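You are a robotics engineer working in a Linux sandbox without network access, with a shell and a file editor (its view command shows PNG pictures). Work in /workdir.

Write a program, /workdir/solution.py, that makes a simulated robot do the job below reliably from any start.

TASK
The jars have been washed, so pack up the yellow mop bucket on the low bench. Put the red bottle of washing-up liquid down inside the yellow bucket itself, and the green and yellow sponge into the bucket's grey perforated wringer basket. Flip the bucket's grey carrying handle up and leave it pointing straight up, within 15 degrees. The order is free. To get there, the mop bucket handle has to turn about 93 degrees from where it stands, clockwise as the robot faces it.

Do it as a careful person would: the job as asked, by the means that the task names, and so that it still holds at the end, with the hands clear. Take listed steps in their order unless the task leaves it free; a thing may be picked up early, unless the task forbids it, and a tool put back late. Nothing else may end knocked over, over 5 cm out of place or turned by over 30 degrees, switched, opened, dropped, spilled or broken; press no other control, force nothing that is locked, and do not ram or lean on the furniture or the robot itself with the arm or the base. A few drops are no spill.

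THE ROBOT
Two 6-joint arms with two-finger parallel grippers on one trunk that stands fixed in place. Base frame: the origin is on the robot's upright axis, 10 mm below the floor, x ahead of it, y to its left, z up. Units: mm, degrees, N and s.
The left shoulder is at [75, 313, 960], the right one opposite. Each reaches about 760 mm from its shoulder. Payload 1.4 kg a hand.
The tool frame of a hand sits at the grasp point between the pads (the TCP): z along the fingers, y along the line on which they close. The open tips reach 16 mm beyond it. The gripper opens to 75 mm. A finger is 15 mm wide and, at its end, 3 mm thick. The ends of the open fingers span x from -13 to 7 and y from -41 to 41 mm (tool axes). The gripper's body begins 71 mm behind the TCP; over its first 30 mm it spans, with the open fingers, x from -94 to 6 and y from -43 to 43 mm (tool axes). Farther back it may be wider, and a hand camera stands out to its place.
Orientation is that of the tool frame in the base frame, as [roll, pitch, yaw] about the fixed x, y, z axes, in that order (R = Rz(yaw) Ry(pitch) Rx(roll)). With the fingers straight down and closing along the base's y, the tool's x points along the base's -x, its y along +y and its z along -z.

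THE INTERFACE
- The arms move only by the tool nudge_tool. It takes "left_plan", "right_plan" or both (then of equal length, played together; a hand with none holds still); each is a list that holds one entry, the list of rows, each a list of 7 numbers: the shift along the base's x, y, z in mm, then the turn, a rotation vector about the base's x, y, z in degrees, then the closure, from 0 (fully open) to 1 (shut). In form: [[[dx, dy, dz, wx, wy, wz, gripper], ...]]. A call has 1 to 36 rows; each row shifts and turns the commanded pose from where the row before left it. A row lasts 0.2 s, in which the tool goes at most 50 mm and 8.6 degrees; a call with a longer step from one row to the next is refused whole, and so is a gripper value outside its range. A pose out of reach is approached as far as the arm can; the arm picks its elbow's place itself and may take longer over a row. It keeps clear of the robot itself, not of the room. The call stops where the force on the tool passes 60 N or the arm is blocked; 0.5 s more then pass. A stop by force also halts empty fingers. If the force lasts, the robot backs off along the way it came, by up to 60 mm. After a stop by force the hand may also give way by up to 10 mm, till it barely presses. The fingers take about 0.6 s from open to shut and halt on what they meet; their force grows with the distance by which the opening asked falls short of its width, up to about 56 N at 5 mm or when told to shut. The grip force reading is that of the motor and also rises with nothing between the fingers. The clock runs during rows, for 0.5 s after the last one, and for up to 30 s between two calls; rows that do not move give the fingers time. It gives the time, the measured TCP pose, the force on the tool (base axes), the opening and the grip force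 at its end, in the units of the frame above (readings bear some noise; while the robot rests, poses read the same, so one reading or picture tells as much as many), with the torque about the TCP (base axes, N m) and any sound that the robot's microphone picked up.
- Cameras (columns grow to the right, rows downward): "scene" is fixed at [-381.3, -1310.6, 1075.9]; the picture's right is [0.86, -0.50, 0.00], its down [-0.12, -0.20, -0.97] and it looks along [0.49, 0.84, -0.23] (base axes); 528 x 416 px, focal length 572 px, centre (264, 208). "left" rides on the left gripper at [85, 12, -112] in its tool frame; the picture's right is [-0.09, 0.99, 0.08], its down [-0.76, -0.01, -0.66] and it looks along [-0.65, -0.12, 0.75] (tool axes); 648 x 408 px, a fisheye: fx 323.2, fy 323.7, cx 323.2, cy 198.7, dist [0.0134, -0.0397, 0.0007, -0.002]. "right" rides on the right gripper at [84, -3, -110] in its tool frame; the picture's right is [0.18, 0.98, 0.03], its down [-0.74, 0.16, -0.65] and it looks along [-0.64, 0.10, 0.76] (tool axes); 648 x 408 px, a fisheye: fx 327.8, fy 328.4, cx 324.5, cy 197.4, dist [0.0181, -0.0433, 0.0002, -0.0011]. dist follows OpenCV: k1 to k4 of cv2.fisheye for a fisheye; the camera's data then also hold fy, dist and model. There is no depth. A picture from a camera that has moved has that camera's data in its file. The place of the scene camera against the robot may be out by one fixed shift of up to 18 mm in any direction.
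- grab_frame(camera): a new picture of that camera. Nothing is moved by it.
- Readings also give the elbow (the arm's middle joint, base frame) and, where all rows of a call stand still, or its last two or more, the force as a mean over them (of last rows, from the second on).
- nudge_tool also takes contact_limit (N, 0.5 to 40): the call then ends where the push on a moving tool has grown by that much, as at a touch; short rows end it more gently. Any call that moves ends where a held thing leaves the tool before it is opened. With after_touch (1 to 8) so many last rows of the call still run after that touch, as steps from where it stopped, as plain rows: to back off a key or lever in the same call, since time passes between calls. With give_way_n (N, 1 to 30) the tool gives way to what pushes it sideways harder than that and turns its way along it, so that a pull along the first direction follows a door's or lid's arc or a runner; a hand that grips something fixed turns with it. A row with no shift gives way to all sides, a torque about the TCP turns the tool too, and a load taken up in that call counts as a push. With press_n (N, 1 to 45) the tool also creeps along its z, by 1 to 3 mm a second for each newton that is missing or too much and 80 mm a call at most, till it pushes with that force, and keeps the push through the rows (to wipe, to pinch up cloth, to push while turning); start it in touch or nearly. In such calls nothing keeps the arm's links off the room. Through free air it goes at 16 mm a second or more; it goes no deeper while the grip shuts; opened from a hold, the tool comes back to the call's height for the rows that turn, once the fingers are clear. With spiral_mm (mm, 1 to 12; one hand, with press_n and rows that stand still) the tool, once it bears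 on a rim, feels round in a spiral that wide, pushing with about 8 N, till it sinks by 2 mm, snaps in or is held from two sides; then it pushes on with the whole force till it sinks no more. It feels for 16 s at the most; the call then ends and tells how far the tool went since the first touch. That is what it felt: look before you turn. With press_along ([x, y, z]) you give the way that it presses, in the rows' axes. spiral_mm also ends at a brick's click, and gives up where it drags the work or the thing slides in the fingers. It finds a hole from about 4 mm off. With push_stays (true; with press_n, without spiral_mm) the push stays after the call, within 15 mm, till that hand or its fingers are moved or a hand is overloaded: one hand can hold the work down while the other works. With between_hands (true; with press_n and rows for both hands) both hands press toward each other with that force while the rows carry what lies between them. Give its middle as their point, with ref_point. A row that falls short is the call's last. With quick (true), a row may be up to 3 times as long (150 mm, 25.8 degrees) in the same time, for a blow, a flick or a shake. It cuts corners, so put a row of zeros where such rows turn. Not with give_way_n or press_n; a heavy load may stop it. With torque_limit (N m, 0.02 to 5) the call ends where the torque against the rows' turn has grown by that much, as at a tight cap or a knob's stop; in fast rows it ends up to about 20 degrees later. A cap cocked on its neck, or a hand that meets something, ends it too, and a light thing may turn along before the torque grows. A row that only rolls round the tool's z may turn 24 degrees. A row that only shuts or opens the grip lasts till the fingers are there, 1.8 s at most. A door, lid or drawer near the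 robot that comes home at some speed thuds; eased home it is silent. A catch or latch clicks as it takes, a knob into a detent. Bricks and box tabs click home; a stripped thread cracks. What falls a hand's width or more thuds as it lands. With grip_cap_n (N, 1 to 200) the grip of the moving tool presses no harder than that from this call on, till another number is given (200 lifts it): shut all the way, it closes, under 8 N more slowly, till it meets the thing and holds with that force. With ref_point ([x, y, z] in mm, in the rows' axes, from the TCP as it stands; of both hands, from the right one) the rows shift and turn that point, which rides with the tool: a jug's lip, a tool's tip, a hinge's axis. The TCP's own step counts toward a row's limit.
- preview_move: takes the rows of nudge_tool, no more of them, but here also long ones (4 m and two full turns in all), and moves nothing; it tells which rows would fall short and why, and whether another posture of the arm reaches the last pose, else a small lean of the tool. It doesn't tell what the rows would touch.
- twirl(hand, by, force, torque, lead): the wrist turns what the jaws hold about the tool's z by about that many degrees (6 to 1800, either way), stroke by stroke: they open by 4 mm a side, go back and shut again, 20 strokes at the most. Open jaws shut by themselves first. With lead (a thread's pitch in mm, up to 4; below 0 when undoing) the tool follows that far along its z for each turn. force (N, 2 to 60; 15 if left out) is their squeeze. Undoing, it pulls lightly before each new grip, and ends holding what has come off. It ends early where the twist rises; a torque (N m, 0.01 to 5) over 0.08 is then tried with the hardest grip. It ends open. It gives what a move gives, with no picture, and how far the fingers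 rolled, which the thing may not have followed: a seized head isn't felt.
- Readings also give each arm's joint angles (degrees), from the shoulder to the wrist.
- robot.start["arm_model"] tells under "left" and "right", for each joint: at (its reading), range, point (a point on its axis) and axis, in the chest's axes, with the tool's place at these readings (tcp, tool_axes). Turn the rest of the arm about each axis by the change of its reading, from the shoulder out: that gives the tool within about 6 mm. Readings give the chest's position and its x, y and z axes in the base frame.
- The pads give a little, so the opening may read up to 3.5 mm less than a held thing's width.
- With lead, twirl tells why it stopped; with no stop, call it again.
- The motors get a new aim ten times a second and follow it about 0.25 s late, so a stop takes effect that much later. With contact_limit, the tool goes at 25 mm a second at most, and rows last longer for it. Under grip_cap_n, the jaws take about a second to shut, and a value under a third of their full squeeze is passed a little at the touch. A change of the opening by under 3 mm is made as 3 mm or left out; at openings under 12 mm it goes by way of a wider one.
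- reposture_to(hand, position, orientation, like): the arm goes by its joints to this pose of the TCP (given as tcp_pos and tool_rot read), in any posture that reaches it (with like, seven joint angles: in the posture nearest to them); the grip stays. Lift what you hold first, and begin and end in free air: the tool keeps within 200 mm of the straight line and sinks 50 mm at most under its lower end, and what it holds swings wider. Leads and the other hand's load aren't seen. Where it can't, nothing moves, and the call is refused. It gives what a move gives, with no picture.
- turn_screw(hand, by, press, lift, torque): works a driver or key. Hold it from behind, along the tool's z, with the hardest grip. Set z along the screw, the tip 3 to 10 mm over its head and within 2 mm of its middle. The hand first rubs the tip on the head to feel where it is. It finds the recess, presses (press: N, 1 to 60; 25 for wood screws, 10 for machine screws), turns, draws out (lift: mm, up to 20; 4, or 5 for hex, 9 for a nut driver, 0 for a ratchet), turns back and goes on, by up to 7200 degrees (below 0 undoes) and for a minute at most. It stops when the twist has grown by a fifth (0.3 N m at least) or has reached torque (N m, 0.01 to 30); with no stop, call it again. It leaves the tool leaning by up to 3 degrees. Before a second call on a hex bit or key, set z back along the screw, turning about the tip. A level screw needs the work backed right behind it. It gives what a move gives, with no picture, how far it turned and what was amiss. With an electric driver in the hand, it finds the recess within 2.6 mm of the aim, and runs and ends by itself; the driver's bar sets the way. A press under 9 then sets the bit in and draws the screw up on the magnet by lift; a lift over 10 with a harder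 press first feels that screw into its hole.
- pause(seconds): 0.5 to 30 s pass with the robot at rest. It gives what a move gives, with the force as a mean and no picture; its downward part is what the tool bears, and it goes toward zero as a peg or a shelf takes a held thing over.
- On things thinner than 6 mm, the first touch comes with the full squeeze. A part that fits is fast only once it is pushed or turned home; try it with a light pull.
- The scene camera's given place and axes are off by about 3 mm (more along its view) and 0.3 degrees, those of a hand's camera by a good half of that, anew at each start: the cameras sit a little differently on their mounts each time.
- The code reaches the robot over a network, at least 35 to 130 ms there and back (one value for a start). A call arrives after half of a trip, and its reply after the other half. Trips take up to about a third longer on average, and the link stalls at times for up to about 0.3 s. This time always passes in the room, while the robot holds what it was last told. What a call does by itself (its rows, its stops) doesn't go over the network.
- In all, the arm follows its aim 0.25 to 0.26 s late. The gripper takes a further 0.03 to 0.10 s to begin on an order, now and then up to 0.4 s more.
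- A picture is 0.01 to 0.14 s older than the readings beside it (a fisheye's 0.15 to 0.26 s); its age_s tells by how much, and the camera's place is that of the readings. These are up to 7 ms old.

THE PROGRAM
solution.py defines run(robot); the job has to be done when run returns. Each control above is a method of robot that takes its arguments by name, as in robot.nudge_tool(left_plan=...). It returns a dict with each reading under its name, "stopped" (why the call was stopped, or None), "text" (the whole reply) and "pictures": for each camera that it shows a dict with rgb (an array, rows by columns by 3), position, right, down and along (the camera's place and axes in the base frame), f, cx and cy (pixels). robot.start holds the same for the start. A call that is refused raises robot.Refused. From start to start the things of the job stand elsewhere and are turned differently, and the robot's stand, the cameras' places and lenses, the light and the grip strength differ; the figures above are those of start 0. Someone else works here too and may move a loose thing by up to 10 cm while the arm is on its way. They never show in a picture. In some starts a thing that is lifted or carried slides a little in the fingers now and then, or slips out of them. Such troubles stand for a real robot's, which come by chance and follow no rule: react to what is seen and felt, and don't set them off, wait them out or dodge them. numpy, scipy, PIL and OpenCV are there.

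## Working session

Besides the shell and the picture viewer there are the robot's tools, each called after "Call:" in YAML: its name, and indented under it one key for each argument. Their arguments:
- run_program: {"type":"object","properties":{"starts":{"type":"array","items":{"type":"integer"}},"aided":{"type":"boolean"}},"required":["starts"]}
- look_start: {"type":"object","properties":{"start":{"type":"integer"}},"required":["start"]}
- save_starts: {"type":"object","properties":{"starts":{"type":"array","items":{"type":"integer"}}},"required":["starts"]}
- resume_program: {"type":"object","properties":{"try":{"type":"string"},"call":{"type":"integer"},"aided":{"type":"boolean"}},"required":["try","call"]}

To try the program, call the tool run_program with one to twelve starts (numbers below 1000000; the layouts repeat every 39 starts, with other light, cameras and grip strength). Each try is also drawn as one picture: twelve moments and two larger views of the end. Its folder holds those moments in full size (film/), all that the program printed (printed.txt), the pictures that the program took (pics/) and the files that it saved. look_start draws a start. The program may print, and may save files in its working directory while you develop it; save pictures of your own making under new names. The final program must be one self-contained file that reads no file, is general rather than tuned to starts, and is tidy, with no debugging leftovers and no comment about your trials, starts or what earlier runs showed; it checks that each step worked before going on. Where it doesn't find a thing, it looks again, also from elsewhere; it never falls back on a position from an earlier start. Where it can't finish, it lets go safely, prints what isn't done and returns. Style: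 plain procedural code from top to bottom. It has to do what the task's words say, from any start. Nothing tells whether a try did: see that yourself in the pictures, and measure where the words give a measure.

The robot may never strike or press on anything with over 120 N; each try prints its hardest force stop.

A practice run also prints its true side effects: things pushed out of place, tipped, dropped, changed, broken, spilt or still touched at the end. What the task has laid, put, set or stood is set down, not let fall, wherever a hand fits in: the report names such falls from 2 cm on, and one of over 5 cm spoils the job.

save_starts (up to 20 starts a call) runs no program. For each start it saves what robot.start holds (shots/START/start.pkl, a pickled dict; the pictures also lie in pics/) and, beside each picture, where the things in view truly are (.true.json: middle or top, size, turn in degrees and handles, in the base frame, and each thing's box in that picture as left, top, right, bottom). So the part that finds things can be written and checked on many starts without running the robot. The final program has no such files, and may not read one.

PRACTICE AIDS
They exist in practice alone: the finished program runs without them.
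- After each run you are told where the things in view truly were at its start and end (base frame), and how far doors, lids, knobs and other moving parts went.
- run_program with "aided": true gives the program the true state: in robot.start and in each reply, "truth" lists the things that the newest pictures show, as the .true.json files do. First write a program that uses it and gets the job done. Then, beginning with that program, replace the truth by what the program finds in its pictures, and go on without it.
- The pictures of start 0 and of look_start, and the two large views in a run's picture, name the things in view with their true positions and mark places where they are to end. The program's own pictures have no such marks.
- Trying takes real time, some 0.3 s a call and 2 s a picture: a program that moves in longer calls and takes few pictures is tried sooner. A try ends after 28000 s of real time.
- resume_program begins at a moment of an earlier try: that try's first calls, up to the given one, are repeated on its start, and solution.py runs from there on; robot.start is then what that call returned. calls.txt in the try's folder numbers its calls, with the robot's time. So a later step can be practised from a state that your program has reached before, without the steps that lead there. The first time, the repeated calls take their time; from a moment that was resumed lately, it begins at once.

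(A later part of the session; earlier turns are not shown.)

Call:
resume_program:
  try: "070_start7844"
  call: 77
  aided: true

```text
start 7844: the program ran to its end; ended at 583 s after 131 calls; force stops 0; side effects: mop bucket was pushed out of place; picture: runs/072_start7844/film.png
truly, at the start (base frame, mm): washing-up liquid middle [543.0, 451.0, 492.0], turned -91.0 degrees; mop bucket top [662.0, 254.0, 384.0], turned -178.0 degrees; sponge middle [495.0, -161.0, 396.0]; mop bucket top [507.0, 248.0, 537.0], turned -178.0 degrees; mop bucket handle middle [568.0, 343.0, 621.0], turned to 93.0 degrees (shut 93.0, open -93.0)
truly, at the end (base frame, mm): washing-up liquid middle [628.0, 459.0, 405.0], turned -94.0 degrees; mop bucket top [572.0, 250.0, 384.0], turned -178.0 degrees; sponge middle [421.0, 249.0, 553.0]; mop bucket top [417.0, 244.0, 537.0], turned -178.0 degrees; mop bucket handle middle [482.0, 249.0, 719.0], turned to 1.4 degrees (shut 93.0, open -93.0); jar lid middle [587.0, -513.0, 797.0], turned -65.0 degrees
truly, parts that move: mop bucket handle turns from 93 (shut) to -93 (open) degrees: 93 at the start, 1.4 to 93 on the way, 1.4 at the end
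Mishap: there is no room for a push
Mishap: there is no room for a push
Mishap: there is no room for a push
Mishap: there is no room for a push
Mishap: there is no room for a push
Not done: putting the bottle in.
```

```bash
cd /workdir && cat src/*.py > solution.py; grep "bottle\|standup\|push \|Mishap\|swivel" runs/072_start7844/full.txt | sed 's/  */ /g; s/ B \[.*//' | cut -c1-130 | head -30
```

```text
[6 c15 t236] spot bottle left [-14.2 4.7 6.3] dyaw 2 tilt 90/90 0.85
[11 c28 t288] spot bottle left [-3.7 4.5 7.6] dyaw -1 tilt 90/90 0.84
[11 c28 t288] standup left 3634 [ 12. -1. 70. -20.] 671
[11 c28 t288] push left [ -80. -278. 28.] 98 [-19.5 46.8 -13.4 11.2 0.1]
[11 c28 t288] standup left 3121 [ 86. 17. -91. -13.] 666
[11 c28 t288] push left [ -65. -153. 28.] 174 [ -9.6 47.7 -20. 0. -0.1]
[11 c28 t288] standup left 1482 [220. -20. -92. -12.] 622
[11 c28 t288] push left [ -65. -153. 28.] 174 [ -9.6 47.7 -20. 0. -0.1]
Mishap: there is no room for a push
[13 c31 t301] spot bottle left [-11.4 0.2 7.3] dyaw 1 tilt 90/90 0.85
[14 c33 t309] spot bottle left [5. 0.2 7.3] dyaw -0 tilt 90/90 0.84
[14 c33 t309] standup left 3560 [ 9. 7. 71. -20.] 678
[14 c33 t309] push left [ -88. -274. 28.] 144 [-21.3 46.3 -13.2 9.3 0.1]
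[14 c33 t309] standup left 3364 [ 84. 3. -95. -16.] 672
[14 c33 t309] push left [ -73. -149. 28.] 201 [-11.1 48.1 -20.6 0. -0.1]
[14 c33 t309] standup left 1693 [223. 0. -93. -0.] 631
[14 c33 t309] push left [ -73. -149. 28.] 201 [-11.1 48.1 -20.6 0. -0.1]
Mishap: there is no room for a push
[16 c36 t322] spot bottle left [-6.5 -0.9 7.3] dyaw 0 tilt 90/90 0.89
[17 c38 t331] spot bottle left [7.8 0.9 7.3] dyaw -0 tilt 90/90 0.85
[17 c38 t331] standup left 3523 [ 8. 8. 71. -20.] 681
[17 c38 t331] push left [ -90. -275. 28.] 162 [-21. 45.7 -12.9 9.5 0.1]
[17 c38 t331] standup left 2925 [ 85. 60. -93. 32.] 675
[17 c38 t331] push left [ -76. -150. 28.] 217 [ -2.5 37.1 -115. 0. -0.1]
[17 c38 t331] standup left 1926 [223. -16. -93. -2.] 634
[17 c38 t331] push left [ -76. -150. 28.] 217 [ -2.5 37.1 -115. 0. -0.1]
Mishap: there is no room for a push
[19 c41 t344] spot bottle left [-5.1 -1.2 7.2] dyaw -0 tilt 90/90 0.9
[20 c43 t352] spot bottle left [ 9.3 -1.2 7.3] dyaw 0 tilt 90/90 0.83
[20 c43 t352] standup left 3507 [ 7. 9. 71. -20.] 682
```

```bash
cd /workdir && cat src/*.py > solution.py; awk 'length>120' solution.py; python -c "import solution"; rm -rf src_v13; cp -r src src_v13; grep -n -i "open(\|truth\|pickle\|debug" solution.py; wc -l solution.py
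```

```text
1669 solution.py
```

Call:
run_program:
  starts: [7884,7885,7886,7887,7888,7889,7890,7891,7892,7893,7894,7895]

```text
start 7884: the program ran to its end; ended at 478 s after 183 calls; force stops 0; side effects: none; picture: runs/073_start7884/film.png
truly, at the start (base frame, mm): washing-up liquid middle [538.0, 409.0, 497.0], turned 159.0 degrees; mop bucket top [422.0, 199.0, 388.0], turned 2.0 degrees; sponge middle [461.0, -54.0, 401.0]; mop bucket top [577.0, 203.0, 541.0], turned 2.0 degrees; mop bucket handle middle [515.0, 109.0, 626.0], turned to 93.0 degrees (shut 93.0, open -93.0)
truly, at the end (base frame, mm): washing-up liquid middle [401.0, 183.0, 501.0], turned 177.0 degrees; sponge middle [570.0, 211.0, 558.0]; mop bucket top [564.0, 206.0, 541.0], turned 7.0 degrees; mop bucket handle middle [500.0, 196.0, 723.0], turned to 1.0 degrees (shut 93.0, open -93.0)
truly, parts that move: mop bucket handle turns from 93 (shut) to -93 (open) degrees: 93 at the start, 1 to 93 on the way, 1 at the end
Done: the bucket is packed and its handle is up.

start 7885: the program ran to its end; ended at 279 s after 123 calls; force stops 0; side effects: none; picture: runs/073_start7885/film.png
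truly, at the start (base frame, mm): washing-up liquid middle [324.0, 405.0, 494.0], turned 86.0 degrees; mop bucket top [410.0, 97.0, 386.0], turned 23.0 degrees; sponge middle [423.0, -121.0, 398.0]; mop bucket top [553.0, 159.0, 539.0], turned 23.0 degrees; mop bucket handle middle [530.0, 48.0, 623.0], turned to 93.0 degrees (shut 93.0, open -93.0)
truly, at the end (base frame, mm): washing-up liquid middle [396.0, 92.0, 498.0], turned 35.0 degrees; sponge middle [550.0, 163.0, 555.0]; mop bucket top [553.0, 159.0, 539.0], turned 23.0 degrees; mop bucket handle middle [494.0, 130.0, 720.0], turned to 2.2 degrees (shut 93.0, open -93.0); jar lid middle [527.0, -487.0, 799.0], turned -52.0 degrees
truly, parts that move: mop bucket handle turns from 93 (shut) to -93 (open) degrees: 93 at the start, 2.2 to 93 on the way, 2.2 at the end
Done: the bucket is packed and its handle is up.

start 7886: the program ran to its end; ended at 295 s after 145 calls; force stops 0; side effects: none; picture: runs/073_start7886/film.png
truly, at the start (base frame, mm): washing-up liquid middle [466.0, 292.0, 488.0], turned -34.0 degrees; mop bucket top [411.0, -10.0, 379.0], turned -7.0 degrees; sponge middle [534.0, -306.0, 391.0]; mop bucket top [565.0, -30.0, 532.0], turned -7.0 degrees; mop bucket handle middle [489.0, -114.0, 616.0], turned to 93.0 degrees (shut 93.0, open -93.0)
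truly, at the end (base frame, mm): washing-up liquid middle [394.0, 4.0, 492.0], turned -99.0 degrees; mop bucket top [411.0, -9.0, 379.0], turned -8.0 degrees; sponge middle [560.0, -35.0, 548.0]; mop bucket top [565.0, -31.0, 532.0], turned -8.0 degrees; mop bucket handle middle [501.0, -21.0, 714.0], turned to -0.4 degrees (shut 93.0, open -93.0); jar lid middle [456.0, -607.0, 792.0], turned -90.0 degrees
truly, parts that move: mop bucket handle turns from 93 (shut) to -93 (open) degrees: 93 at the start, -0.4 to 93 on the way, -0.4 at the end
Done: the bucket is packed and its handle is up.

start 7887: the program ran to its end; ended at 462 s after 198 calls; force stops 0; side effects: none; picture: runs/073_start7887/film.png
truly, at the start (base frame, mm): washing-up liquid middle [468.0, 342.0, 490.0], turned -23.0 degrees; mop bucket top [442.0, 52.0, 381.0], turned 6.0 degrees; sponge middle [528.0, -305.0, 394.0]; mop bucket top [597.0, 68.0, 534.0], turned 6.0 degrees; mop bucket handle middle [542.0, -31.0, 619.0], turned to 93.0 degrees (shut 93.0, open -93.0)
truly, at the end (base frame, mm): washing-up liquid middle [413.0, 74.0, 494.0], turned -92.0 degrees; sponge middle [587.0, 71.0, 551.0]; mop bucket top [589.0, 61.0, 534.0], turned -2.0 degrees; mop bucket handle middle [525.0, 63.0, 716.0], turned to 0.1 degrees (shut 93.0, open -93.0); jar lid middle [553.0, -616.0, 794.0], turned -123.0 degrees
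truly, parts that move: mop bucket handle turns from 93 (shut) to -93 (open) degrees: 93 at the start, 0.1 to 93 on the way, 0.1 at the end
Done: the bucket is packed and its handle is up.

start 7888: the program ran to its end; ended at 596 s after 215 calls; force stops 0; side effects: none; picture: runs/073_start7888/film.png
truly, at the start (base frame, mm): washing-up liquid middle [534.0, 383.0, 496.0], turned 71.0 degrees; mop bucket top [640.0, 171.0, 388.0], turned -169.0 degrees; sponge middle [612.0, -180.0, 400.0]; mop bucket top [487.0, 141.0, 541.0], turned -169.0 degrees; mop bucket handle middle [533.0, 245.0, 625.0], turned to 93.0 degrees (shut 93.0, open -93.0)
truly, at the end (base frame, mm): washing-up liquid middle [657.0, 174.0, 500.0], turned 107.0 degrees; mop bucket top [631.0, 166.0, 388.0], turned -171.0 degrees; sponge middle [476.0, 142.0, 557.0]; mop bucket top [478.0, 143.0, 541.0], turned -171.0 degrees; mop bucket handle middle [542.0, 153.0, 723.0], turned to 0.4 degrees (shut 93.0, open -93.0); jar lid middle [557.0, -482.0, 801.0], turned -105.0 degrees
truly, parts that move: mop bucket handle turns from 93 (shut) to -93 (open) degrees: 93 at the start, 0.4 to 93 on the way, 0.4 at the end
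Done: the bucket is packed and its handle is up.

start 7889: the program ran to its end; ended at 392 s after 155 calls; force stops 0; side effects: none; picture: runs/073_start7889/film.png
truly, at the start (base frame, mm): washing-up liquid middle [46.0, 557.0, 487.0], turned -70.0 degrees; mop bucket top [418.0, 464.0, 378.0], turned -123.0 degrees; sponge middle [585.0, 127.0, 390.0]; mop bucket top [334.0, 334.0, 531.0], turned -123.0 degrees; mop bucket handle middle [291.0, 438.0, 615.0], turned to 93.0 degrees (shut 93.0, open -93.0)
truly, at the end (base frame, mm): washing-up liquid middle [431.0, 478.0, 491.0], turned -36.0 degrees; mop bucket top [419.0, 463.0, 378.0], turned -122.0 degrees; sponge middle [333.0, 327.0, 547.0]; mop bucket top [336.0, 332.0, 531.0], turned -122.0 degrees; mop bucket handle middle [370.0, 388.0, 713.0], turned to 0.8 degrees (shut 93.0, open -93.0)
truly, parts that move: mop bucket handle turns from 93 (shut) to -93 (open) degrees: 93 at the start, 0.8 to 93 on the way, 0.8 at the end
Done: the bucket is packed and its handle is up.

start 7890: the program ran to its end; ended at 409 s after 182 calls; force stops 0; side effects: none; picture: runs/073_start7890/film.png
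truly, at the start (base frame, mm): washing-up liquid middle [342.0, 364.0, 495.0], turned 151.0 degrees; sponge middle [396.0, -144.0, 399.0]; mop bucket top [479.0, 94.0, 540.0], turned 179.0 degrees; mop bucket handle middle [545.0, 186.0, 624.0], turned to 93.0 degrees (shut 93.0, open -93.0)
truly, at the end (base frame, mm): washing-up liquid middle [644.0, 82.0, 499.0], turned 82.0 degrees; sponge middle [459.0, 109.0, 556.0]; mop bucket top [465.0, 107.0, 540.0], turned 173.0 degrees; mop bucket handle middle [529.0, 102.0, 722.0], turned to 1.5 degrees (shut 93.0, open -93.0); jar lid middle [510.0, -564.0, 800.0], turned -40.0 degrees
truly, parts that move: mop bucket handle turns from 93 (shut) to -93 (open) degrees: 93 at the start, 1.5 to 93 on the way, 1.5 at the end
Done: the bucket is packed and its handle is up.

start 7891: the program ran to its end; ended at 426 s after 176 calls; force stops 0; side effects: none; picture: runs/073_start7891/film.png
truly, at the start (base frame, mm): washing-up liquid middle [429.0, 295.0, 497.0], turned 115.0 degrees; sponge middle [458.0, -137.0, 401.0]; mop bucket top [588.0, 80.0, 542.0], turned 4.0 degrees; mop bucket handle middle [530.0, -16.0, 626.0], turned to 93.0 degrees (shut 93.0, open -93.0)
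truly, at the end (base frame, mm): washing-up liquid middle [430.0, 64.0, 501.0], turned 174.0 degrees; mop bucket top [435.0, 68.0, 389.0], turned 4.0 degrees; sponge middle [584.0, 75.0, 558.0]; mop bucket top [590.0, 79.0, 542.0], turned 4.0 degrees; mop bucket handle middle [525.0, 74.0, 724.0], turned to 0.3 degrees (shut 93.0, open -93.0)
truly, parts that move: mop bucket handle turns from 93 (shut) to -93 (open) degrees: 93 at the start, 0.3 to 93 on the way, 0.3 at the end
Done: the bucket is packed and its handle is up.

start 7892: the program ran to its end; ended at 474 s after 191 calls; force stops 0; side effects: none; picture: runs/073_start7892/film.png
truly, at the start (base frame, mm): washing-up liquid middle [605.0, 348.0, 501.0], turned -124.0 degrees; mop bucket top [637.0, 45.0, 393.0], turned -175.0 degrees; sponge middle [556.0, -199.0, 405.0]; mop bucket top [482.0, 32.0, 546.0], turned -175.0 degrees; mop bucket handle middle [539.0, 130.0, 630.0], turned to 93.0 degrees (shut 93.0, open -93.0)
truly, at the end (base frame, mm): washing-up liquid middle [633.0, 44.0, 505.0], turned -83.0 degrees; sponge middle [469.0, 31.0, 562.0]; mop bucket top [462.0, 32.0, 546.0], turned -176.0 degrees; mop bucket handle middle [526.0, 39.0, 728.0], turned to 1.2 degrees (shut 93.0, open -93.0); jar lid middle [570.0, -505.0, 806.0], turned -83.0 degrees
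truly, parts that move: mop bucket handle turns from 93 (shut) to -93 (open) degrees: 93 at the start, 1.2 to 93 on the way, 1.2 at the end
Done: the bucket is packed and its handle is up.

start 7893: the program ran to its end; ended at 277 s after 126 calls; force stops 0; side effects: none; picture: runs/073_start7893/film.png
truly, at the start (base frame, mm): washing-up liquid middle [528.0, 198.0, 495.0], turned 59.0 degrees; sponge middle [451.0, -243.0, 399.0]; mop bucket top [595.0, -52.0, 540.0], turned -8.0 degrees; mop bucket handle middle [517.0, -135.0, 624.0], turned to 93.0 degrees (shut 93.0, open -93.0); jar lid middle [553.0, -550.0, 800.0], turned -46.0 degrees
truly, at the end (base frame, mm): washing-up liquid middle [437.0, -37.0, 499.0], turned 100.0 degrees; sponge middle [589.0, -54.0, 556.0]; mop bucket handle middle [529.0, -47.0, 721.0], turned to 1.9 degrees (shut 93.0, open -93.0); jar lid middle [553.0, -550.0, 800.0], turned -46.0 degrees
truly, parts that move: mop bucket handle turns from 93 (shut) to -93 (open) degrees: 93 at the start, 1.9 to 93 on the way, 1.9 at the end
Done: the bucket is packed and its handle is up.

start 7894: the program ran to its end; ended at 300 s after 138 calls; force stops 0; side effects: none; picture: runs/073_start7894/film.png
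truly, at the start (base frame, mm): washing-up liquid middle [494.0, 365.0, 486.0], turned -77.0 degrees; mop bucket top [586.0, 99.0, 377.0], turned -169.0 degrees; sponge middle [441.0, -146.0, 390.0]; mop bucket top [434.0, 70.0, 530.0], turned -169.0 degrees; mop bucket handle middle [480.0, 173.0, 614.0], turned to 93.0 degrees (shut 93.0, open -93.0); mop bucket middle [498.0, 82.0, 518.0], turned -169.0 degrees
truly, at the end (base frame, mm): washing-up liquid middle [596.0, 104.0, 490.0], turned -68.0 degrees; sponge middle [431.0, 65.0, 547.0]; mop bucket top [434.0, 70.0, 530.0], turned -169.0 degrees; mop bucket handle middle [497.0, 84.0, 712.0], turned to 1.2 degrees (shut 93.0, open -93.0); jar lid middle [503.0, -590.0, 790.0], turned -86.0 degrees
truly, parts that move: mop bucket handle turns from 93 (shut) to -93 (open) degrees: 93 at the start, 1.2 to 93 on the way, 1.2 at the end
Done: the bucket is packed and its handle is up.

start 7895: the program ran to its end; ended at 417 s after 174 calls; force stops 0; side effects: none; picture: runs/073_start7895/film.png
truly, at the start (base frame, mm): washing-up liquid middle [536.0, 434.0, 501.0], turned -146.0 degrees; sponge middle [433.0, -164.0, 404.0]; mop bucket top [514.0, 123.0, 545.0], turned -172.0 degrees; mop bucket handle middle [566.0, 224.0, 629.0], turned to 93.0 degrees (shut 93.0, open -93.0)
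truly, at the end (base frame, mm): washing-up liquid middle [699.0, 166.0, 505.0], turned -72.0 degrees; sponge middle [529.0, 145.0, 561.0]; mop bucket top [524.0, 140.0, 545.0], turned -174.0 degrees; mop bucket handle middle [588.0, 147.0, 727.0], turned to 0.7 degrees (shut 93.0, open -93.0)
truly, parts that move: mop bucket handle turns from 93 (shut) to -93 (open) degrees: 93 at the start, 0.7 to 93 on the way, 0.7 at the end
Done: the bucket is packed and its handle is up.
```

```bash
cd /workdir && cat src/*.py | diff - solution.py && echo same && wc -l solution.py && ls runs | tail -14 && ls runs/073_start7895 && cat lg.sh sp.sh
```

```text
same
1669 solution.py
071_start7844
072_start7844
073_start7884
073_start7885
073_start7886
073_start7887
073_start7888
073_start7889
073_start7890
073_start7891
073_start7892
073_start7893
073_start7894
073_start7895
calls.txt
film
film.png
pics
printed.txt
solution.py
# lg.sh run from to [grep -v pattern]
sed -n "$2,$3p" runs/$1/full.txt | sed 's/  */ /g; s/\[ /[/g; s/ \]/]/g; s/\.0\b//g' | cut -c1-160
# sp.sh run pattern count : log from first match, brief
n=$(grep -n "$2" runs/$1/full.txt | head -1 | cut -d: -f1); sh lg.sh $1 $n 9999 | sed 's/ B \[.*//; s/ c[0-9]* t[0-9]*\]/]/; s/\. / /g; s/\.\]/]/g' | grep -v -E "${4:-NONE}" | head -$3
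```

View /workdir/runs/073_start7895/film.png

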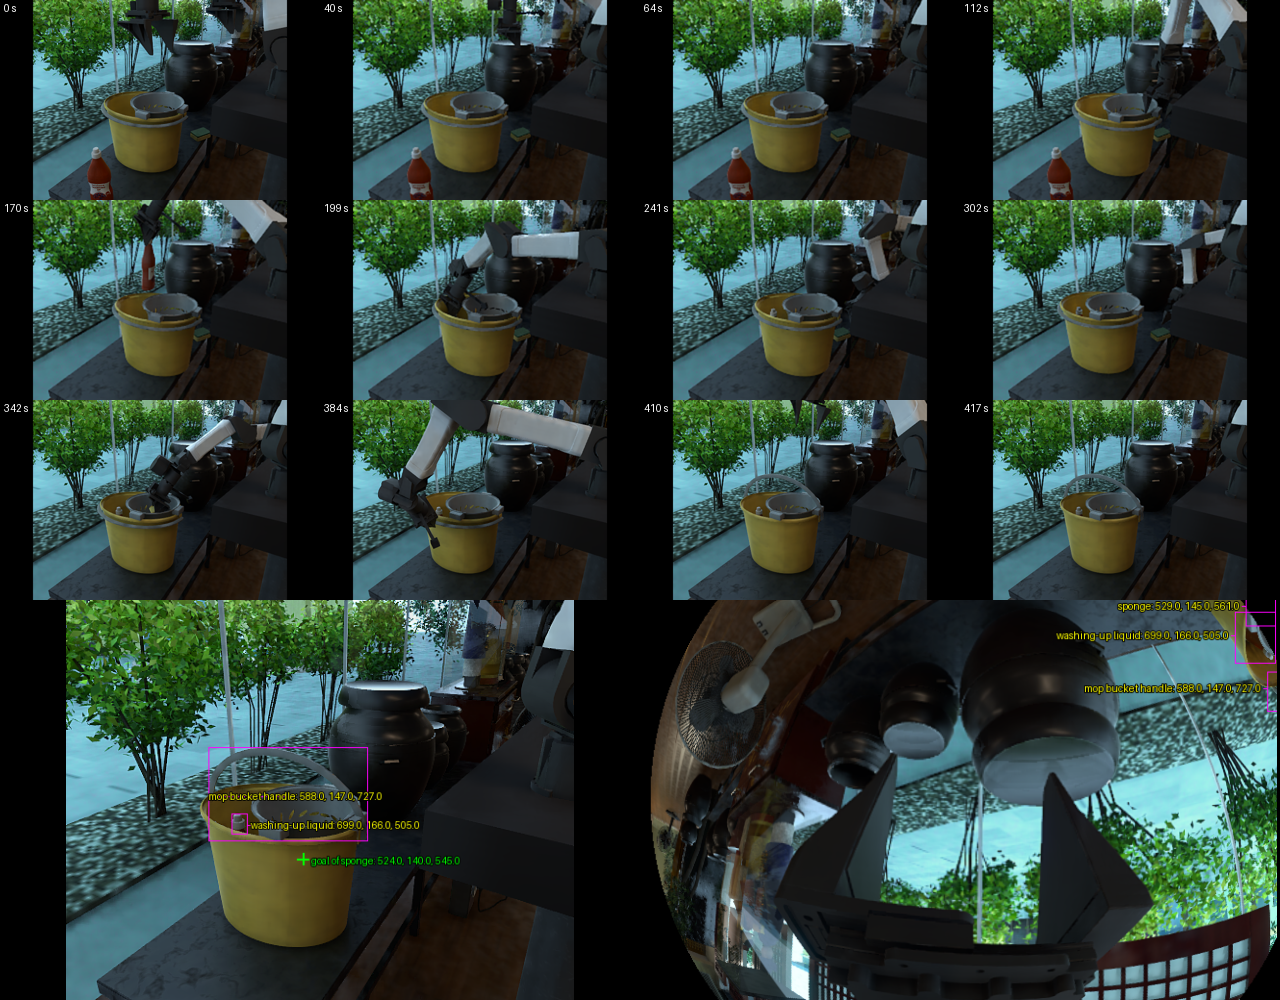

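```bash
cd /workdir && for d in runs/073_*; do echo "== $d"; cat $d/printed.txt | cut -c1-200; done
```

```text
== runs/073_start7884
Done: the bucket is packed and its handle is up.
== runs/073_start7885
Done: the bucket is packed and its handle is up.
== runs/073_start7886
Done: the bucket is packed and its handle is up.
== runs/073_start7887
Done: the bucket is packed and its handle is up.
== runs/073_start7888
Done: the bucket is packed and its handle is up.
== runs/073_start7889
Done: the bucket is packed and its handle is up.
== runs/073_start7890
Done: the bucket is packed and its handle is up.
== runs/073_start7891
Done: the bucket is packed and its handle is up.
== runs/073_start7892
Done: the bucket is packed and its handle is up.
== runs/073_start7893
Done: the bucket is packed and its handle is up.
== runs/073_start7894
Done: the bucket is packed and its handle is up.
== runs/073_start7895
Done: the bucket is packed and its handle is up.
```

Call:
run_program:
  starts: [7896,7897,7898,7899,7900,7901,7902,7903,7904,7905,7906,7907]

```text
start 7896: the program ran to its end; ended at 414 s after 189 calls; force stops 0; side effects: none; picture: runs/074_start7896/film.png
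truly, at the start (base frame, mm): washing-up liquid middle [450.0, 424.0, 503.0], turned 2.0 degrees; mop bucket top [466.0, 171.0, 395.0], turned -87.0 degrees; sponge middle [421.0, -188.0, 407.0]; mop bucket top [475.0, 16.0, 548.0], turned -87.0 degrees; mop bucket handle middle [379.0, 76.0, 632.0], turned to 93.0 degrees (shut 93.0, open -93.0)
truly, at the end (base frame, mm): washing-up liquid middle [491.0, 168.0, 507.0], turned 41.0 degrees; sponge middle [479.0, 3.0, 564.0]; mop bucket top [483.0, 5.0, 548.0], turned -91.0 degrees; mop bucket handle middle [485.0, 69.0, 730.0], turned to -0.3 degrees (shut 93.0, open -93.0); jar lid middle [604.0, -450.0, 808.0], turned -51.0 degrees
truly, parts that move: mop bucket handle turns from 93 (shut) to -93 (open) degrees: 93 at the start, -0.3 to 93 on the way, -0.3 at the end
Done: the bucket is packed and its handle is up.

start 7897: the program ran to its end; ended at 365 s after 155 calls; force stops 0; side effects: none; picture: runs/074_start7897/film.png
truly, at the start (base frame, mm): washing-up liquid middle [551.0, 301.0, 492.0], turned -80.0 degrees; mop bucket top [475.0, 44.0, 383.0], turned -6.0 degrees; sponge middle [501.0, -204.0, 395.0]; mop bucket top [630.0, 29.0, 536.0], turned -6.0 degrees; mop bucket handle middle [556.0, -57.0, 620.0], turned to 93.0 degrees (shut 93.0, open -93.0)
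truly, at the end (base frame, mm): washing-up liquid middle [477.0, 50.0, 496.0], turned -89.0 degrees; sponge middle [635.0, 31.0, 552.0]; mop bucket top [631.0, 28.0, 536.0], turned -6.0 degrees; mop bucket handle middle [567.0, 36.0, 718.0], turned to -0.5 degrees (shut 93.0, open -93.0)
truly, parts that move: mop bucket handle turns from 93 (shut) to -93 (open) degrees: 93 at the start, -0.5 to 93 on the way, -0.5 at the end
Done: the bucket is packed and its handle is up.

start 7898: the program ran to its end; ended at 403 s after 182 calls; force stops 0; side effects: none; picture: runs/074_start7898/film.png
truly, at the start (base frame, mm): washing-up liquid middle [529.0, 232.0, 487.0], turned -93.0 degrees; sponge middle [412.0, -291.0, 391.0]; mop bucket top [634.0, -14.0, 532.0], turned -12.0 degrees; mop bucket handle middle [552.0, -91.0, 616.0], turned to 93.0 degrees (shut 93.0, open -93.0)
truly, at the end (base frame, mm): washing-up liquid middle [479.0, 24.0, 491.0], turned -23.0 degrees; sponge middle [627.0, -4.0, 548.0]; mop bucket top [629.0, -12.0, 532.0], turned -14.0 degrees; mop bucket handle middle [565.0, 3.0, 714.0], turned to 0.4 degrees (shut 93.0, open -93.0); jar lid middle [502.0, -590.0, 792.0], turned -64.0 degrees
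truly, parts that move: mop bucket handle turns from 93 (shut) to -93 (open) degrees: 93 at the start, 0.4 to 93 on the way, 0.4 at the end
Done: the bucket is packed and its handle is up.

start 7899: the program ran to its end; ended at 514 s after 205 calls; force stops 0; side effects: none; picture: runs/074_start7899/film.png
truly, at the start (base frame, mm): washing-up liquid middle [397.0, 406.0, 499.0], turned 65.0 degrees; mop bucket top [431.0, 176.0, 390.0], turned -16.0 degrees; sponge middle [558.0, -81.0, 403.0]; mop bucket top [580.0, 133.0, 543.0], turned -16.0 degrees; mop bucket handle middle [492.0, 62.0, 628.0], turned to 93.0 degrees (shut 93.0, open -93.0)
truly, at the end (base frame, mm): washing-up liquid middle [413.0, 183.0, 503.0], turned 31.0 degrees; sponge middle [564.0, 143.0, 561.0]; mop bucket top [564.0, 132.0, 543.0], turned -18.0 degrees; mop bucket handle middle [502.0, 151.0, 725.0], turned to 0.5 degrees (shut 93.0, open -93.0); jar lid middle [528.0, -507.0, 803.0], turned -107.0 degrees
truly, parts that move: mop bucket handle turns from 93 (shut) to -93 (open) degrees: 93 at the start, 0.5 to 93 on the way, 0.5 at the end
Done: the bucket is packed and its handle is up.

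start 7900: the program ran to its end; ended at 444 s after 190 calls; force stops 0; side effects: none; picture: runs/074_start7900/film.png
truly, at the start (base frame, mm): washing-up liquid middle [397.0, 354.0, 500.0], turned -86.0 degrees; sponge middle [483.0, -240.0, 404.0]; mop bucket handle middle [595.0, 24.0, 629.0], turned to 93.0 degrees (shut 93.0, open -93.0)
truly, at the end (base frame, mm): washing-up liquid middle [500.0, 110.0, 504.0], turned -103.0 degrees; sponge middle [683.0, 110.0, 583.0]; mop bucket top [661.0, 101.0, 544.0], turned -4.0 degrees; mop bucket handle middle [596.0, 102.0, 726.0], turned to 1.7 degrees (shut 93.0, open -93.0); jar lid middle [570.0, -493.0, 804.0], turned -48.0 degrees
truly, parts that move: mop bucket handle turns from 93 (shut) to -93 (open) degrees: 93 at the start, 1.7 to 93 on the way, 1.7 at the end
Done: the bucket is packed and its handle is up.

start 7901: the program ran to its end; ended at 575 s after 238 calls; force stops 0; side effects: none; picture: runs/074_start7901/film.png
truly, at the start (base frame, mm): washing-up liquid middle [440.0, 278.0, 489.0], turned -169.0 degrees; sponge middle [398.0, -251.0, 393.0]; mop bucket top [609.0, -19.0, 534.0], turned 1.0 degrees; mop bucket handle middle [546.0, -112.0, 618.0], turned to 93.0 degrees (shut 93.0, open -93.0); jar lid middle [541.0, -500.0, 794.0], turned -98.0 degrees; earthenware jar middle [541.0, -500.0, 582.0], turned -98.0 degrees
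truly, at the end (base frame, mm): washing-up liquid middle [450.0, -30.0, 493.0], turned -163.0 degrees; sponge middle [607.0, 6.0, 550.0]; mop bucket top [602.0, 1.0, 534.0], turned 8.0 degrees; mop bucket handle middle [538.0, -7.0, 716.0], turned to -0.8 degrees (shut 93.0, open -93.0); jar lid middle [541.0, -500.0, 794.0], turned -98.0 degrees
truly, parts that move: mop bucket handle turns from 93 (shut) to -93 (open) degrees: 93 at the start, -0.8 to 93 on the way, -0.8 at the end
Mishap: stopped in row 7 (left hand): the held thing left the tool; the commanded pose is now the measured one
Done: the bucket is packed and its handle is up.

start 7902: the program ran to its end; ended at 282 s after 137 calls; force stops 0; side effects: none; picture: runs/074_start7902/film.png
truly, at the start (base frame, mm): washing-up liquid middle [442.0, 182.0, 487.0], turned 29.0 degrees; mop bucket top [409.0, -84.0, 378.0], turned -4.0 degrees; sponge middle [355.0, -306.0, 391.0]; mop bucket top [564.0, -94.0, 531.0], turned -4.0 degrees; mop bucket handle middle [493.0, -183.0, 616.0], turned to 93.0 degrees (shut 93.0, open -93.0); jar lid middle [511.0, -600.0, 791.0], turned -115.0 degrees
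truly, at the end (base frame, mm): washing-up liquid middle [404.0, -85.0, 491.0], turned 42.0 degrees; sponge middle [560.0, -94.0, 548.0]; mop bucket top [565.0, -91.0, 531.0], turned -3.0 degrees; mop bucket handle middle [500.0, -93.0, 713.0], turned to 3.2 degrees (shut 93.0, open -93.0); jar lid middle [511.0, -600.0, 791.0], turned -115.0 degrees
truly, parts that move: mop bucket handle turns from 93 (shut) to -93 (open) degrees: 93 at the start, 3.2 to 93 on the way, 3.2 at the end
Done: the bucket is packed and its handle is up.

start 7903: the program ran to its end; ended at 1047 s after 400 calls; force stops 0; side effects: washing up liquid was dropped, not set down; washing-up liquid was let fall 15 cm into its place; picture: runs/074_start7903/film.png
truly, at the start (base frame, mm): washing-up liquid middle [399.0, 415.0, 497.0], turned 13.0 degrees; mop bucket top [622.0, 156.0, 388.0], turned -165.0 degrees; sponge middle [508.0, -142.0, 401.0]; mop bucket top [472.0, 115.0, 541.0], turned -165.0 degrees; mop bucket handle middle [510.0, 222.0, 626.0], turned to 93.0 degrees (shut 93.0, open -93.0)
truly, at the end (base frame, mm): washing-up liquid middle [506.0, 133.0, 632.0], turned 99.0 degrees; sponge middle [486.0, -209.0, 401.0]; mop bucket handle middle [534.0, 138.0, 723.0], turned to 1.3 degrees (shut 93.0, open -93.0); jar lid middle [616.0, -448.0, 801.0], turned -89.0 degrees
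truly, parts that move: mop bucket handle turns from 93 (shut) to -93 (open) degrees: 93 at the start, 1.3 to 93 on the way, 1.3 at the end
Mishap: stopped in row 34 (left hand): the held thing left the tool; the commanded pose is now the measured one
Mishap: the hand is caught on something
Mishap: the hand is caught on something
Mishap: the hand is caught on something
Mishap: the hand is caught on something
Mishap: the hand is caught on something
Not done: setting the bottle down without letting it fall, putting the sponge in.

start 7904: the program ran to its end; ended at 532 s after 216 calls; force stops 0; side effects: none; picture: runs/074_start7904/film.png
truly, at the start (base frame, mm): washing-up liquid middle [463.0, 415.0, 496.0], turned 7.0 degrees; mop bucket top [412.0, 141.0, 387.0], turned -4.0 degrees; sponge middle [513.0, -198.0, 399.0]; mop bucket top [567.0, 131.0, 540.0], turned -4.0 degrees; mop bucket handle middle [496.0, 43.0, 624.0], turned to 93.0 degrees (shut 93.0, open -93.0); mop bucket middle [502.0, 135.0, 528.0], turned -4.0 degrees
truly, at the end (base frame, mm): washing-up liquid middle [385.0, 153.0, 500.0], turned -95.0 degrees; mop bucket top [400.0, 143.0, 387.0], turned 0.0 degrees; sponge middle [549.0, 148.0, 556.0]; mop bucket top [555.0, 142.0, 540.0], turned 0.0 degrees; mop bucket handle middle [491.0, 144.0, 722.0], turned to -0.8 degrees (shut 93.0, open -93.0); jar lid middle [585.0, -486.0, 800.0], turned -59.0 degrees
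truly, parts that move: mop bucket handle turns from 93 (shut) to -93 (open) degrees: 93 at the start, -0.8 to 93 on the way, -0.8 at the end
Done: the bucket is packed and its handle is up.

start 7905: the program ran to its end; ended at 360 s after 142 calls; force stops 0; side effects: none; picture: runs/074_start7905/film.png
truly, at the start (base frame, mm): washing-up liquid middle [492.0, 355.0, 492.0], turned 129.0 degrees; mop bucket top [555.0, 97.0, 383.0], turned -99.0 degrees; sponge middle [569.0, -263.0, 396.0]; mop bucket top [530.0, -56.0, 536.0], turned -99.0 degrees; mop bucket handle middle [449.0, 23.0, 620.0], turned to 93.0 degrees (shut 93.0, open -93.0); jar lid middle [554.0, -521.0, 796.0], turned -52.0 degrees
truly, at the end (base frame, mm): washing-up liquid middle [565.0, 98.0, 496.0], turned 31.0 degrees; mop bucket top [563.0, 92.0, 383.0], turned -98.0 degrees; sponge middle [536.0, -63.0, 553.0]; mop bucket top [541.0, -61.0, 536.0], turned -98.0 degrees; mop bucket handle middle [546.0, 4.0, 718.0], turned to 2.8 degrees (shut 93.0, open -93.0); jar lid middle [554.0, -521.0, 796.0], turned -52.0 degrees
truly, parts that move: mop bucket handle turns from 93 (shut) to -93 (open) degrees: 93 at the start, 2.8 to 93 on the way, 2.8 at the end
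Done: the bucket is packed and its handle is up.

start 7906: the program ran to its end; ended at 284 s after 131 calls; force stops 0; side effects: none; picture: runs/074_start7906/film.png
truly, at the start (base frame, mm): washing-up liquid middle [512.0, 354.0, 501.0], turned -42.0 degrees; mop bucket top [550.0, 137.0, 392.0], turned -88.0 degrees; sponge middle [494.0, -224.0, 405.0]; mop bucket top [556.0, -17.0, 545.0], turned -88.0 degrees; mop bucket handle middle [461.0, 43.0, 629.0], turned to 93.0 degrees (shut 93.0, open -93.0)
truly, at the end (base frame, mm): washing-up liquid middle [546.0, 140.0, 505.0], turned 42.0 degrees; sponge middle [564.0, -21.0, 562.0]; mop bucket top [570.0, -16.0, 545.0], turned -85.0 degrees; mop bucket handle middle [557.0, 47.0, 727.0], turned to 4.8 degrees (shut 93.0, open -93.0); jar lid middle [624.0, -562.0, 805.0], turned -56.0 degrees
truly, parts that move: mop bucket handle turns from 93 (shut) to -93 (open) degrees: 93 at the start, 4.8 to 93 on the way, 4.8 at the end
Done: the bucket is packed and its handle is up.

start 7907: the program ran to its end; ended at 562 s after 232 calls; force stops 0; side effects: none; picture: runs/074_start7907/film.png
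truly, at the start (base frame, mm): washing-up liquid middle [501.0, 221.0, 498.0], turned 5.0 degrees; mop bucket top [633.0, 11.0, 390.0], turned -160.0 degrees; sponge middle [608.0, -228.0, 402.0]; mop bucket top [488.0, -42.0, 543.0], turned -160.0 degrees; mop bucket handle middle [517.0, 67.0, 627.0], turned to 93.0 degrees (shut 93.0, open -93.0)
truly, at the end (base frame, mm): washing-up liquid middle [605.0, 60.0, 502.0], turned -37.0 degrees; sponge middle [484.0, -54.0, 559.0]; mop bucket top [490.0, -56.0, 543.0], turned -144.0 degrees; mop bucket handle middle [542.0, -17.0, 724.0], turned to 0.3 degrees (shut 93.0, open -93.0); jar lid middle [594.0, -549.0, 803.0], turned -26.0 degrees
truly, parts that move: mop bucket handle turns from 93 (shut) to -93 (open) degrees: 93 at the start, 0.3 to 93 on the way, 0.3 at the end
Done: the bucket is packed and its handle is up.
```

View /workdir/runs/074_start7903/film.png

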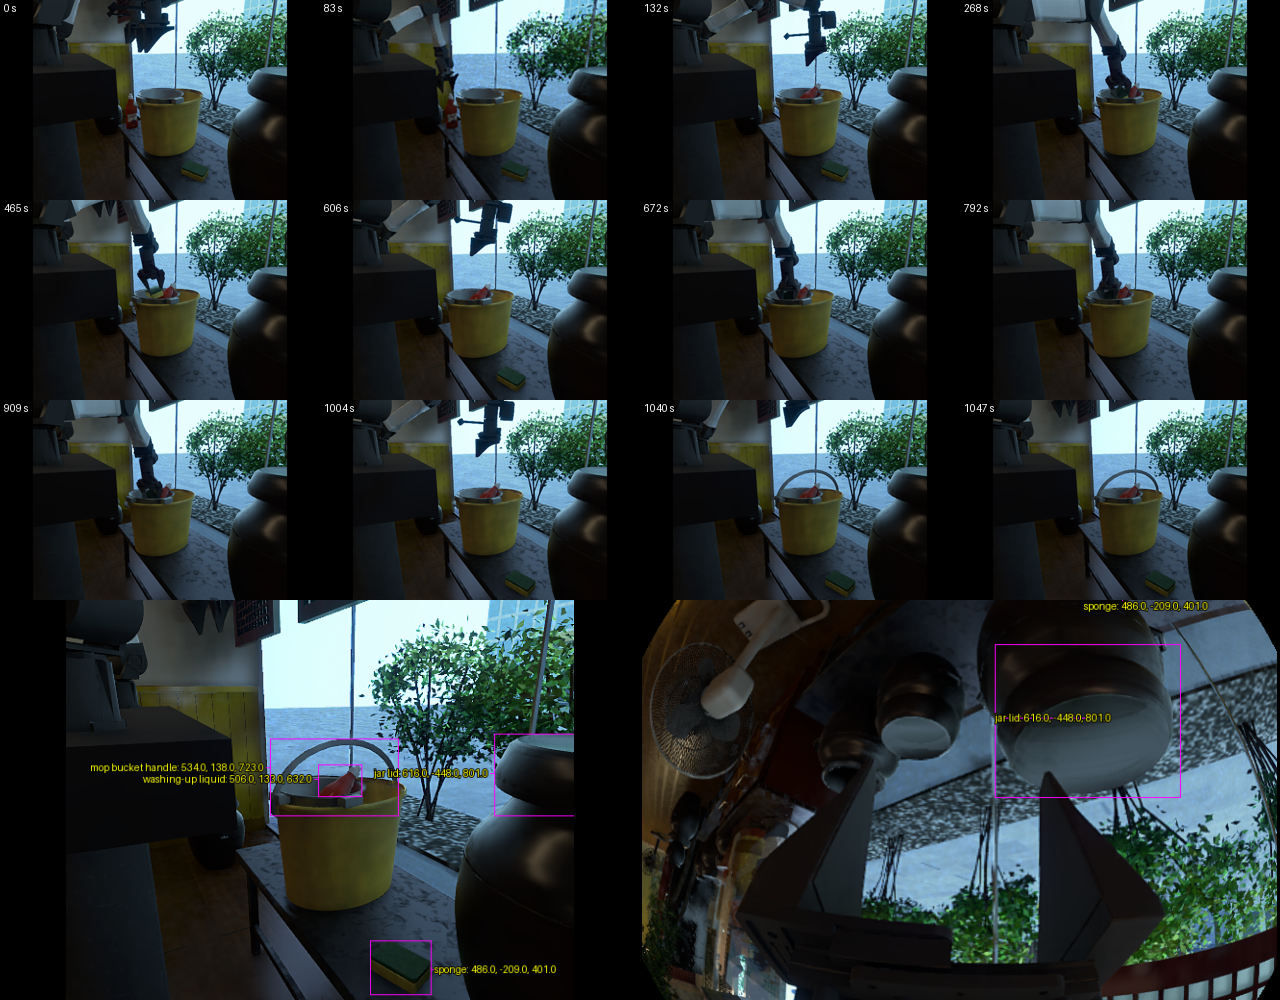

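```bash
cd /workdir && ls runs/074_start7903/ runs/074_start7903/pics | head -100; sed -n 1,130p runs/074_start7903/calls.txt | cut -c1-200
```

```text
runs/074_start7903/:
calls.txt
film
film.png
pics
printed.txt
solution.py

runs/074_start7903/pics:
000_left.json
000_left.png
000_right.json
000_right.png
000_scene.json
000_scene.png
003_scene.json
003_scene.png
007_left.json
007_left.png
010_left.json
010_left.png
013_left.json
013_left.png
018_right.json
018_right.png
021_right.json
021_right.png
025_right.json
025_right.png
026_scene.json
026_scene.png
031_left.json
031_left.png
034_left.json
034_left.png
036_left.json
036_left.png
053_scene.json
053_scene.png
056_left.json
056_left.png
057_scene.json
057_scene.png
058_scene.json
058_scene.png
063_right.json
063_right.png
074_scene.json
074_scene.png
076_right.json
076_right.png
078_right.json
078_right.png
081_right.json
081_right.png
086_right.json
086_right.png
098_right.json
098_right.png
099_scene.json
099_scene.png
107_right.json
107_right.png
108_scene.json
108_scene.png
113_right.json
113_right.png
114_scene.json
114_scene.png
117_scene.json
117_scene.png
130_right.json
130_right.png
134_left.json
134_left.png
137_right.json
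137_right.png
139_right.json
139_right.png
143_left.json
143_left.png
145_left.json
145_left.png
146_scene.json
146_scene.png
159_scene.json
159_scene.png
161_left.json
161_left.png
162_scene.json
162_scene.png
165_right.json
165_right.png
168_right.json
168_right.png
173_right.json
173_right.png
183_right.json
183_right.png
184_scene.json
1 0.8 s reposture_to
2 1.6 s reposture_to
3 3.2 s grab_frame
4 9.0 s nudge_tool
5 10.6 s nudge_tool
6 10.6 s grab_frame
7 15.7 s nudge_tool
8 15.8 s grab_frame
9 24.1 s nudge_tool
10 24.2 s grab_frame
11 33.3 s nudge_tool
12 40.0 s nudge_tool
13 40.0 s grab_frame
14 46.0 s nudge_tool
15 46.1 s grab_frame
16 54.2 s nudge_tool
17 55.2 s nudge_tool
18 55.3 s grab_frame
19 56.1 s grab_frame
20 64.0 s nudge_tool
21 72.8 s nudge_tool
22 72.9 s grab_frame
23 83.5 s nudge_tool
24 83.5 s grab_frame
25 85.1 s nudge_tool
26 85.2 s grab_frame
27 86.5 s nudge_tool
28 89.1 s nudge_tool
29 90.3 s nudge_tool
30 92.7 s nudge_tool
31 93.9 s nudge_tool
32 94.8 s nudge_tool
33 95.8 s nudge_tool
34 110.5 s nudge_tool
35 118.2 s nudge_tool
36 126.0 s nudge_tool
37 126.8 s reposture_to
38 126.9 s grab_frame
39 129.8 s nudge_tool
40 131.1 s nudge_tool
41 131.2 s grab_frame
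42 131.4 s grab_frame
43 131.6 s grab_frame
44 139.1 s nudge_tool
45 147.8 s nudge_tool
46 147.8 s grab_frame
47 178.6 s nudge_tool
48 182.2 s nudge_tool
49 183.2 s nudge_tool
50 184.2 s nudge_tool
51 188.8 s nudge_tool
52 196.0 s nudge_tool
53 201.2 s nudge_tool
54 201.2 s grab_frame
55 205.4 s nudge_tool
56 205.5 s grab_frame
57 207.6 s nudge_tool
58 207.7 s grab_frame
59 220.3 s nudge_tool
60 220.3 s grab_frame
61 222.2 s nudge_tool
62 223.2 s nudge_tool
63 224.2 s nudge_tool
64 225.3 s nudge_tool
65 225.3 s grab_frame
66 226.6 s nudge_tool
67 227.8 s nudge_tool
68 229.0 s nudge_tool
69 230.0 s nudge_tool
70 233.3 s nudge_tool
71 234.5 s nudge_tool
72 237.9 s nudge_tool
73 249.5 s nudge_tool
74 253.1 s nudge_tool
75 253.1 s grab_frame
76 253.3 s grab_frame
77 254.6 s nudge_tool
78 255.8 s nudge_tool
79 256.9 s nudge_tool
80 258.9 s nudge_tool
81 260.1 s nudge_tool
82 261.3 s nudge_tool
83 262.3 s nudge_tool
84 262.3 s grab_frame
85 262.5 s grab_frame
86 264.6 s nudge_tool
87 265.8 s nudge_tool
88 266.8 s nudge_tool
89 267.8 s nudge_tool
90 267.8 s grab_frame
91 268.0 s grab_frame
92 270.7 s nudge_tool
93 273.5 s nudge_tool
94 273.6 s grab_frame
95 274.6 s reposture_to
96 280.2 s nudge_tool
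97 289.7 s nudge_tool
98 293.7 s nudge_tool
99 300.1 s nudge_tool
100 301.0 s nudge_tool
101 302.0 s nudge_tool
102 302.8 s nudge_tool
103 305.8 s nudge_tool
104 313.2 s nudge_tool
105 313.3 s grab_frame
106 320.8 s nudge_tool
107 325.7 s nudge_tool
108 325.8 s grab_frame
109 330.6 s nudge_tool
110 336.7 s nudge_tool
111 336.8 s grab_frame
112 340.9 s nudge_tool
113 340.9 s grab_frame
114 362.6 s nudge_tool
115 369.5 s nudge_tool
116 369.6 s grab_frame
117 372.7 s nudge_tool
118 372.8 s grab_frame
119 373.0 s grab_frame
120 374.6 s nudge_tool
121 375.6 s nudge_tool
122 377.2 s nudge_tool
123 378.7 s nudge_tool
124 380.7 s nudge_tool
125 383.1 s nudge_tool
126 384.5 s nudge_tool
127 385.9 s nudge_tool
128 387.9 s nudge_tool
129 389.0 s nudge_tool
130 390.6 s nudge_tool
```

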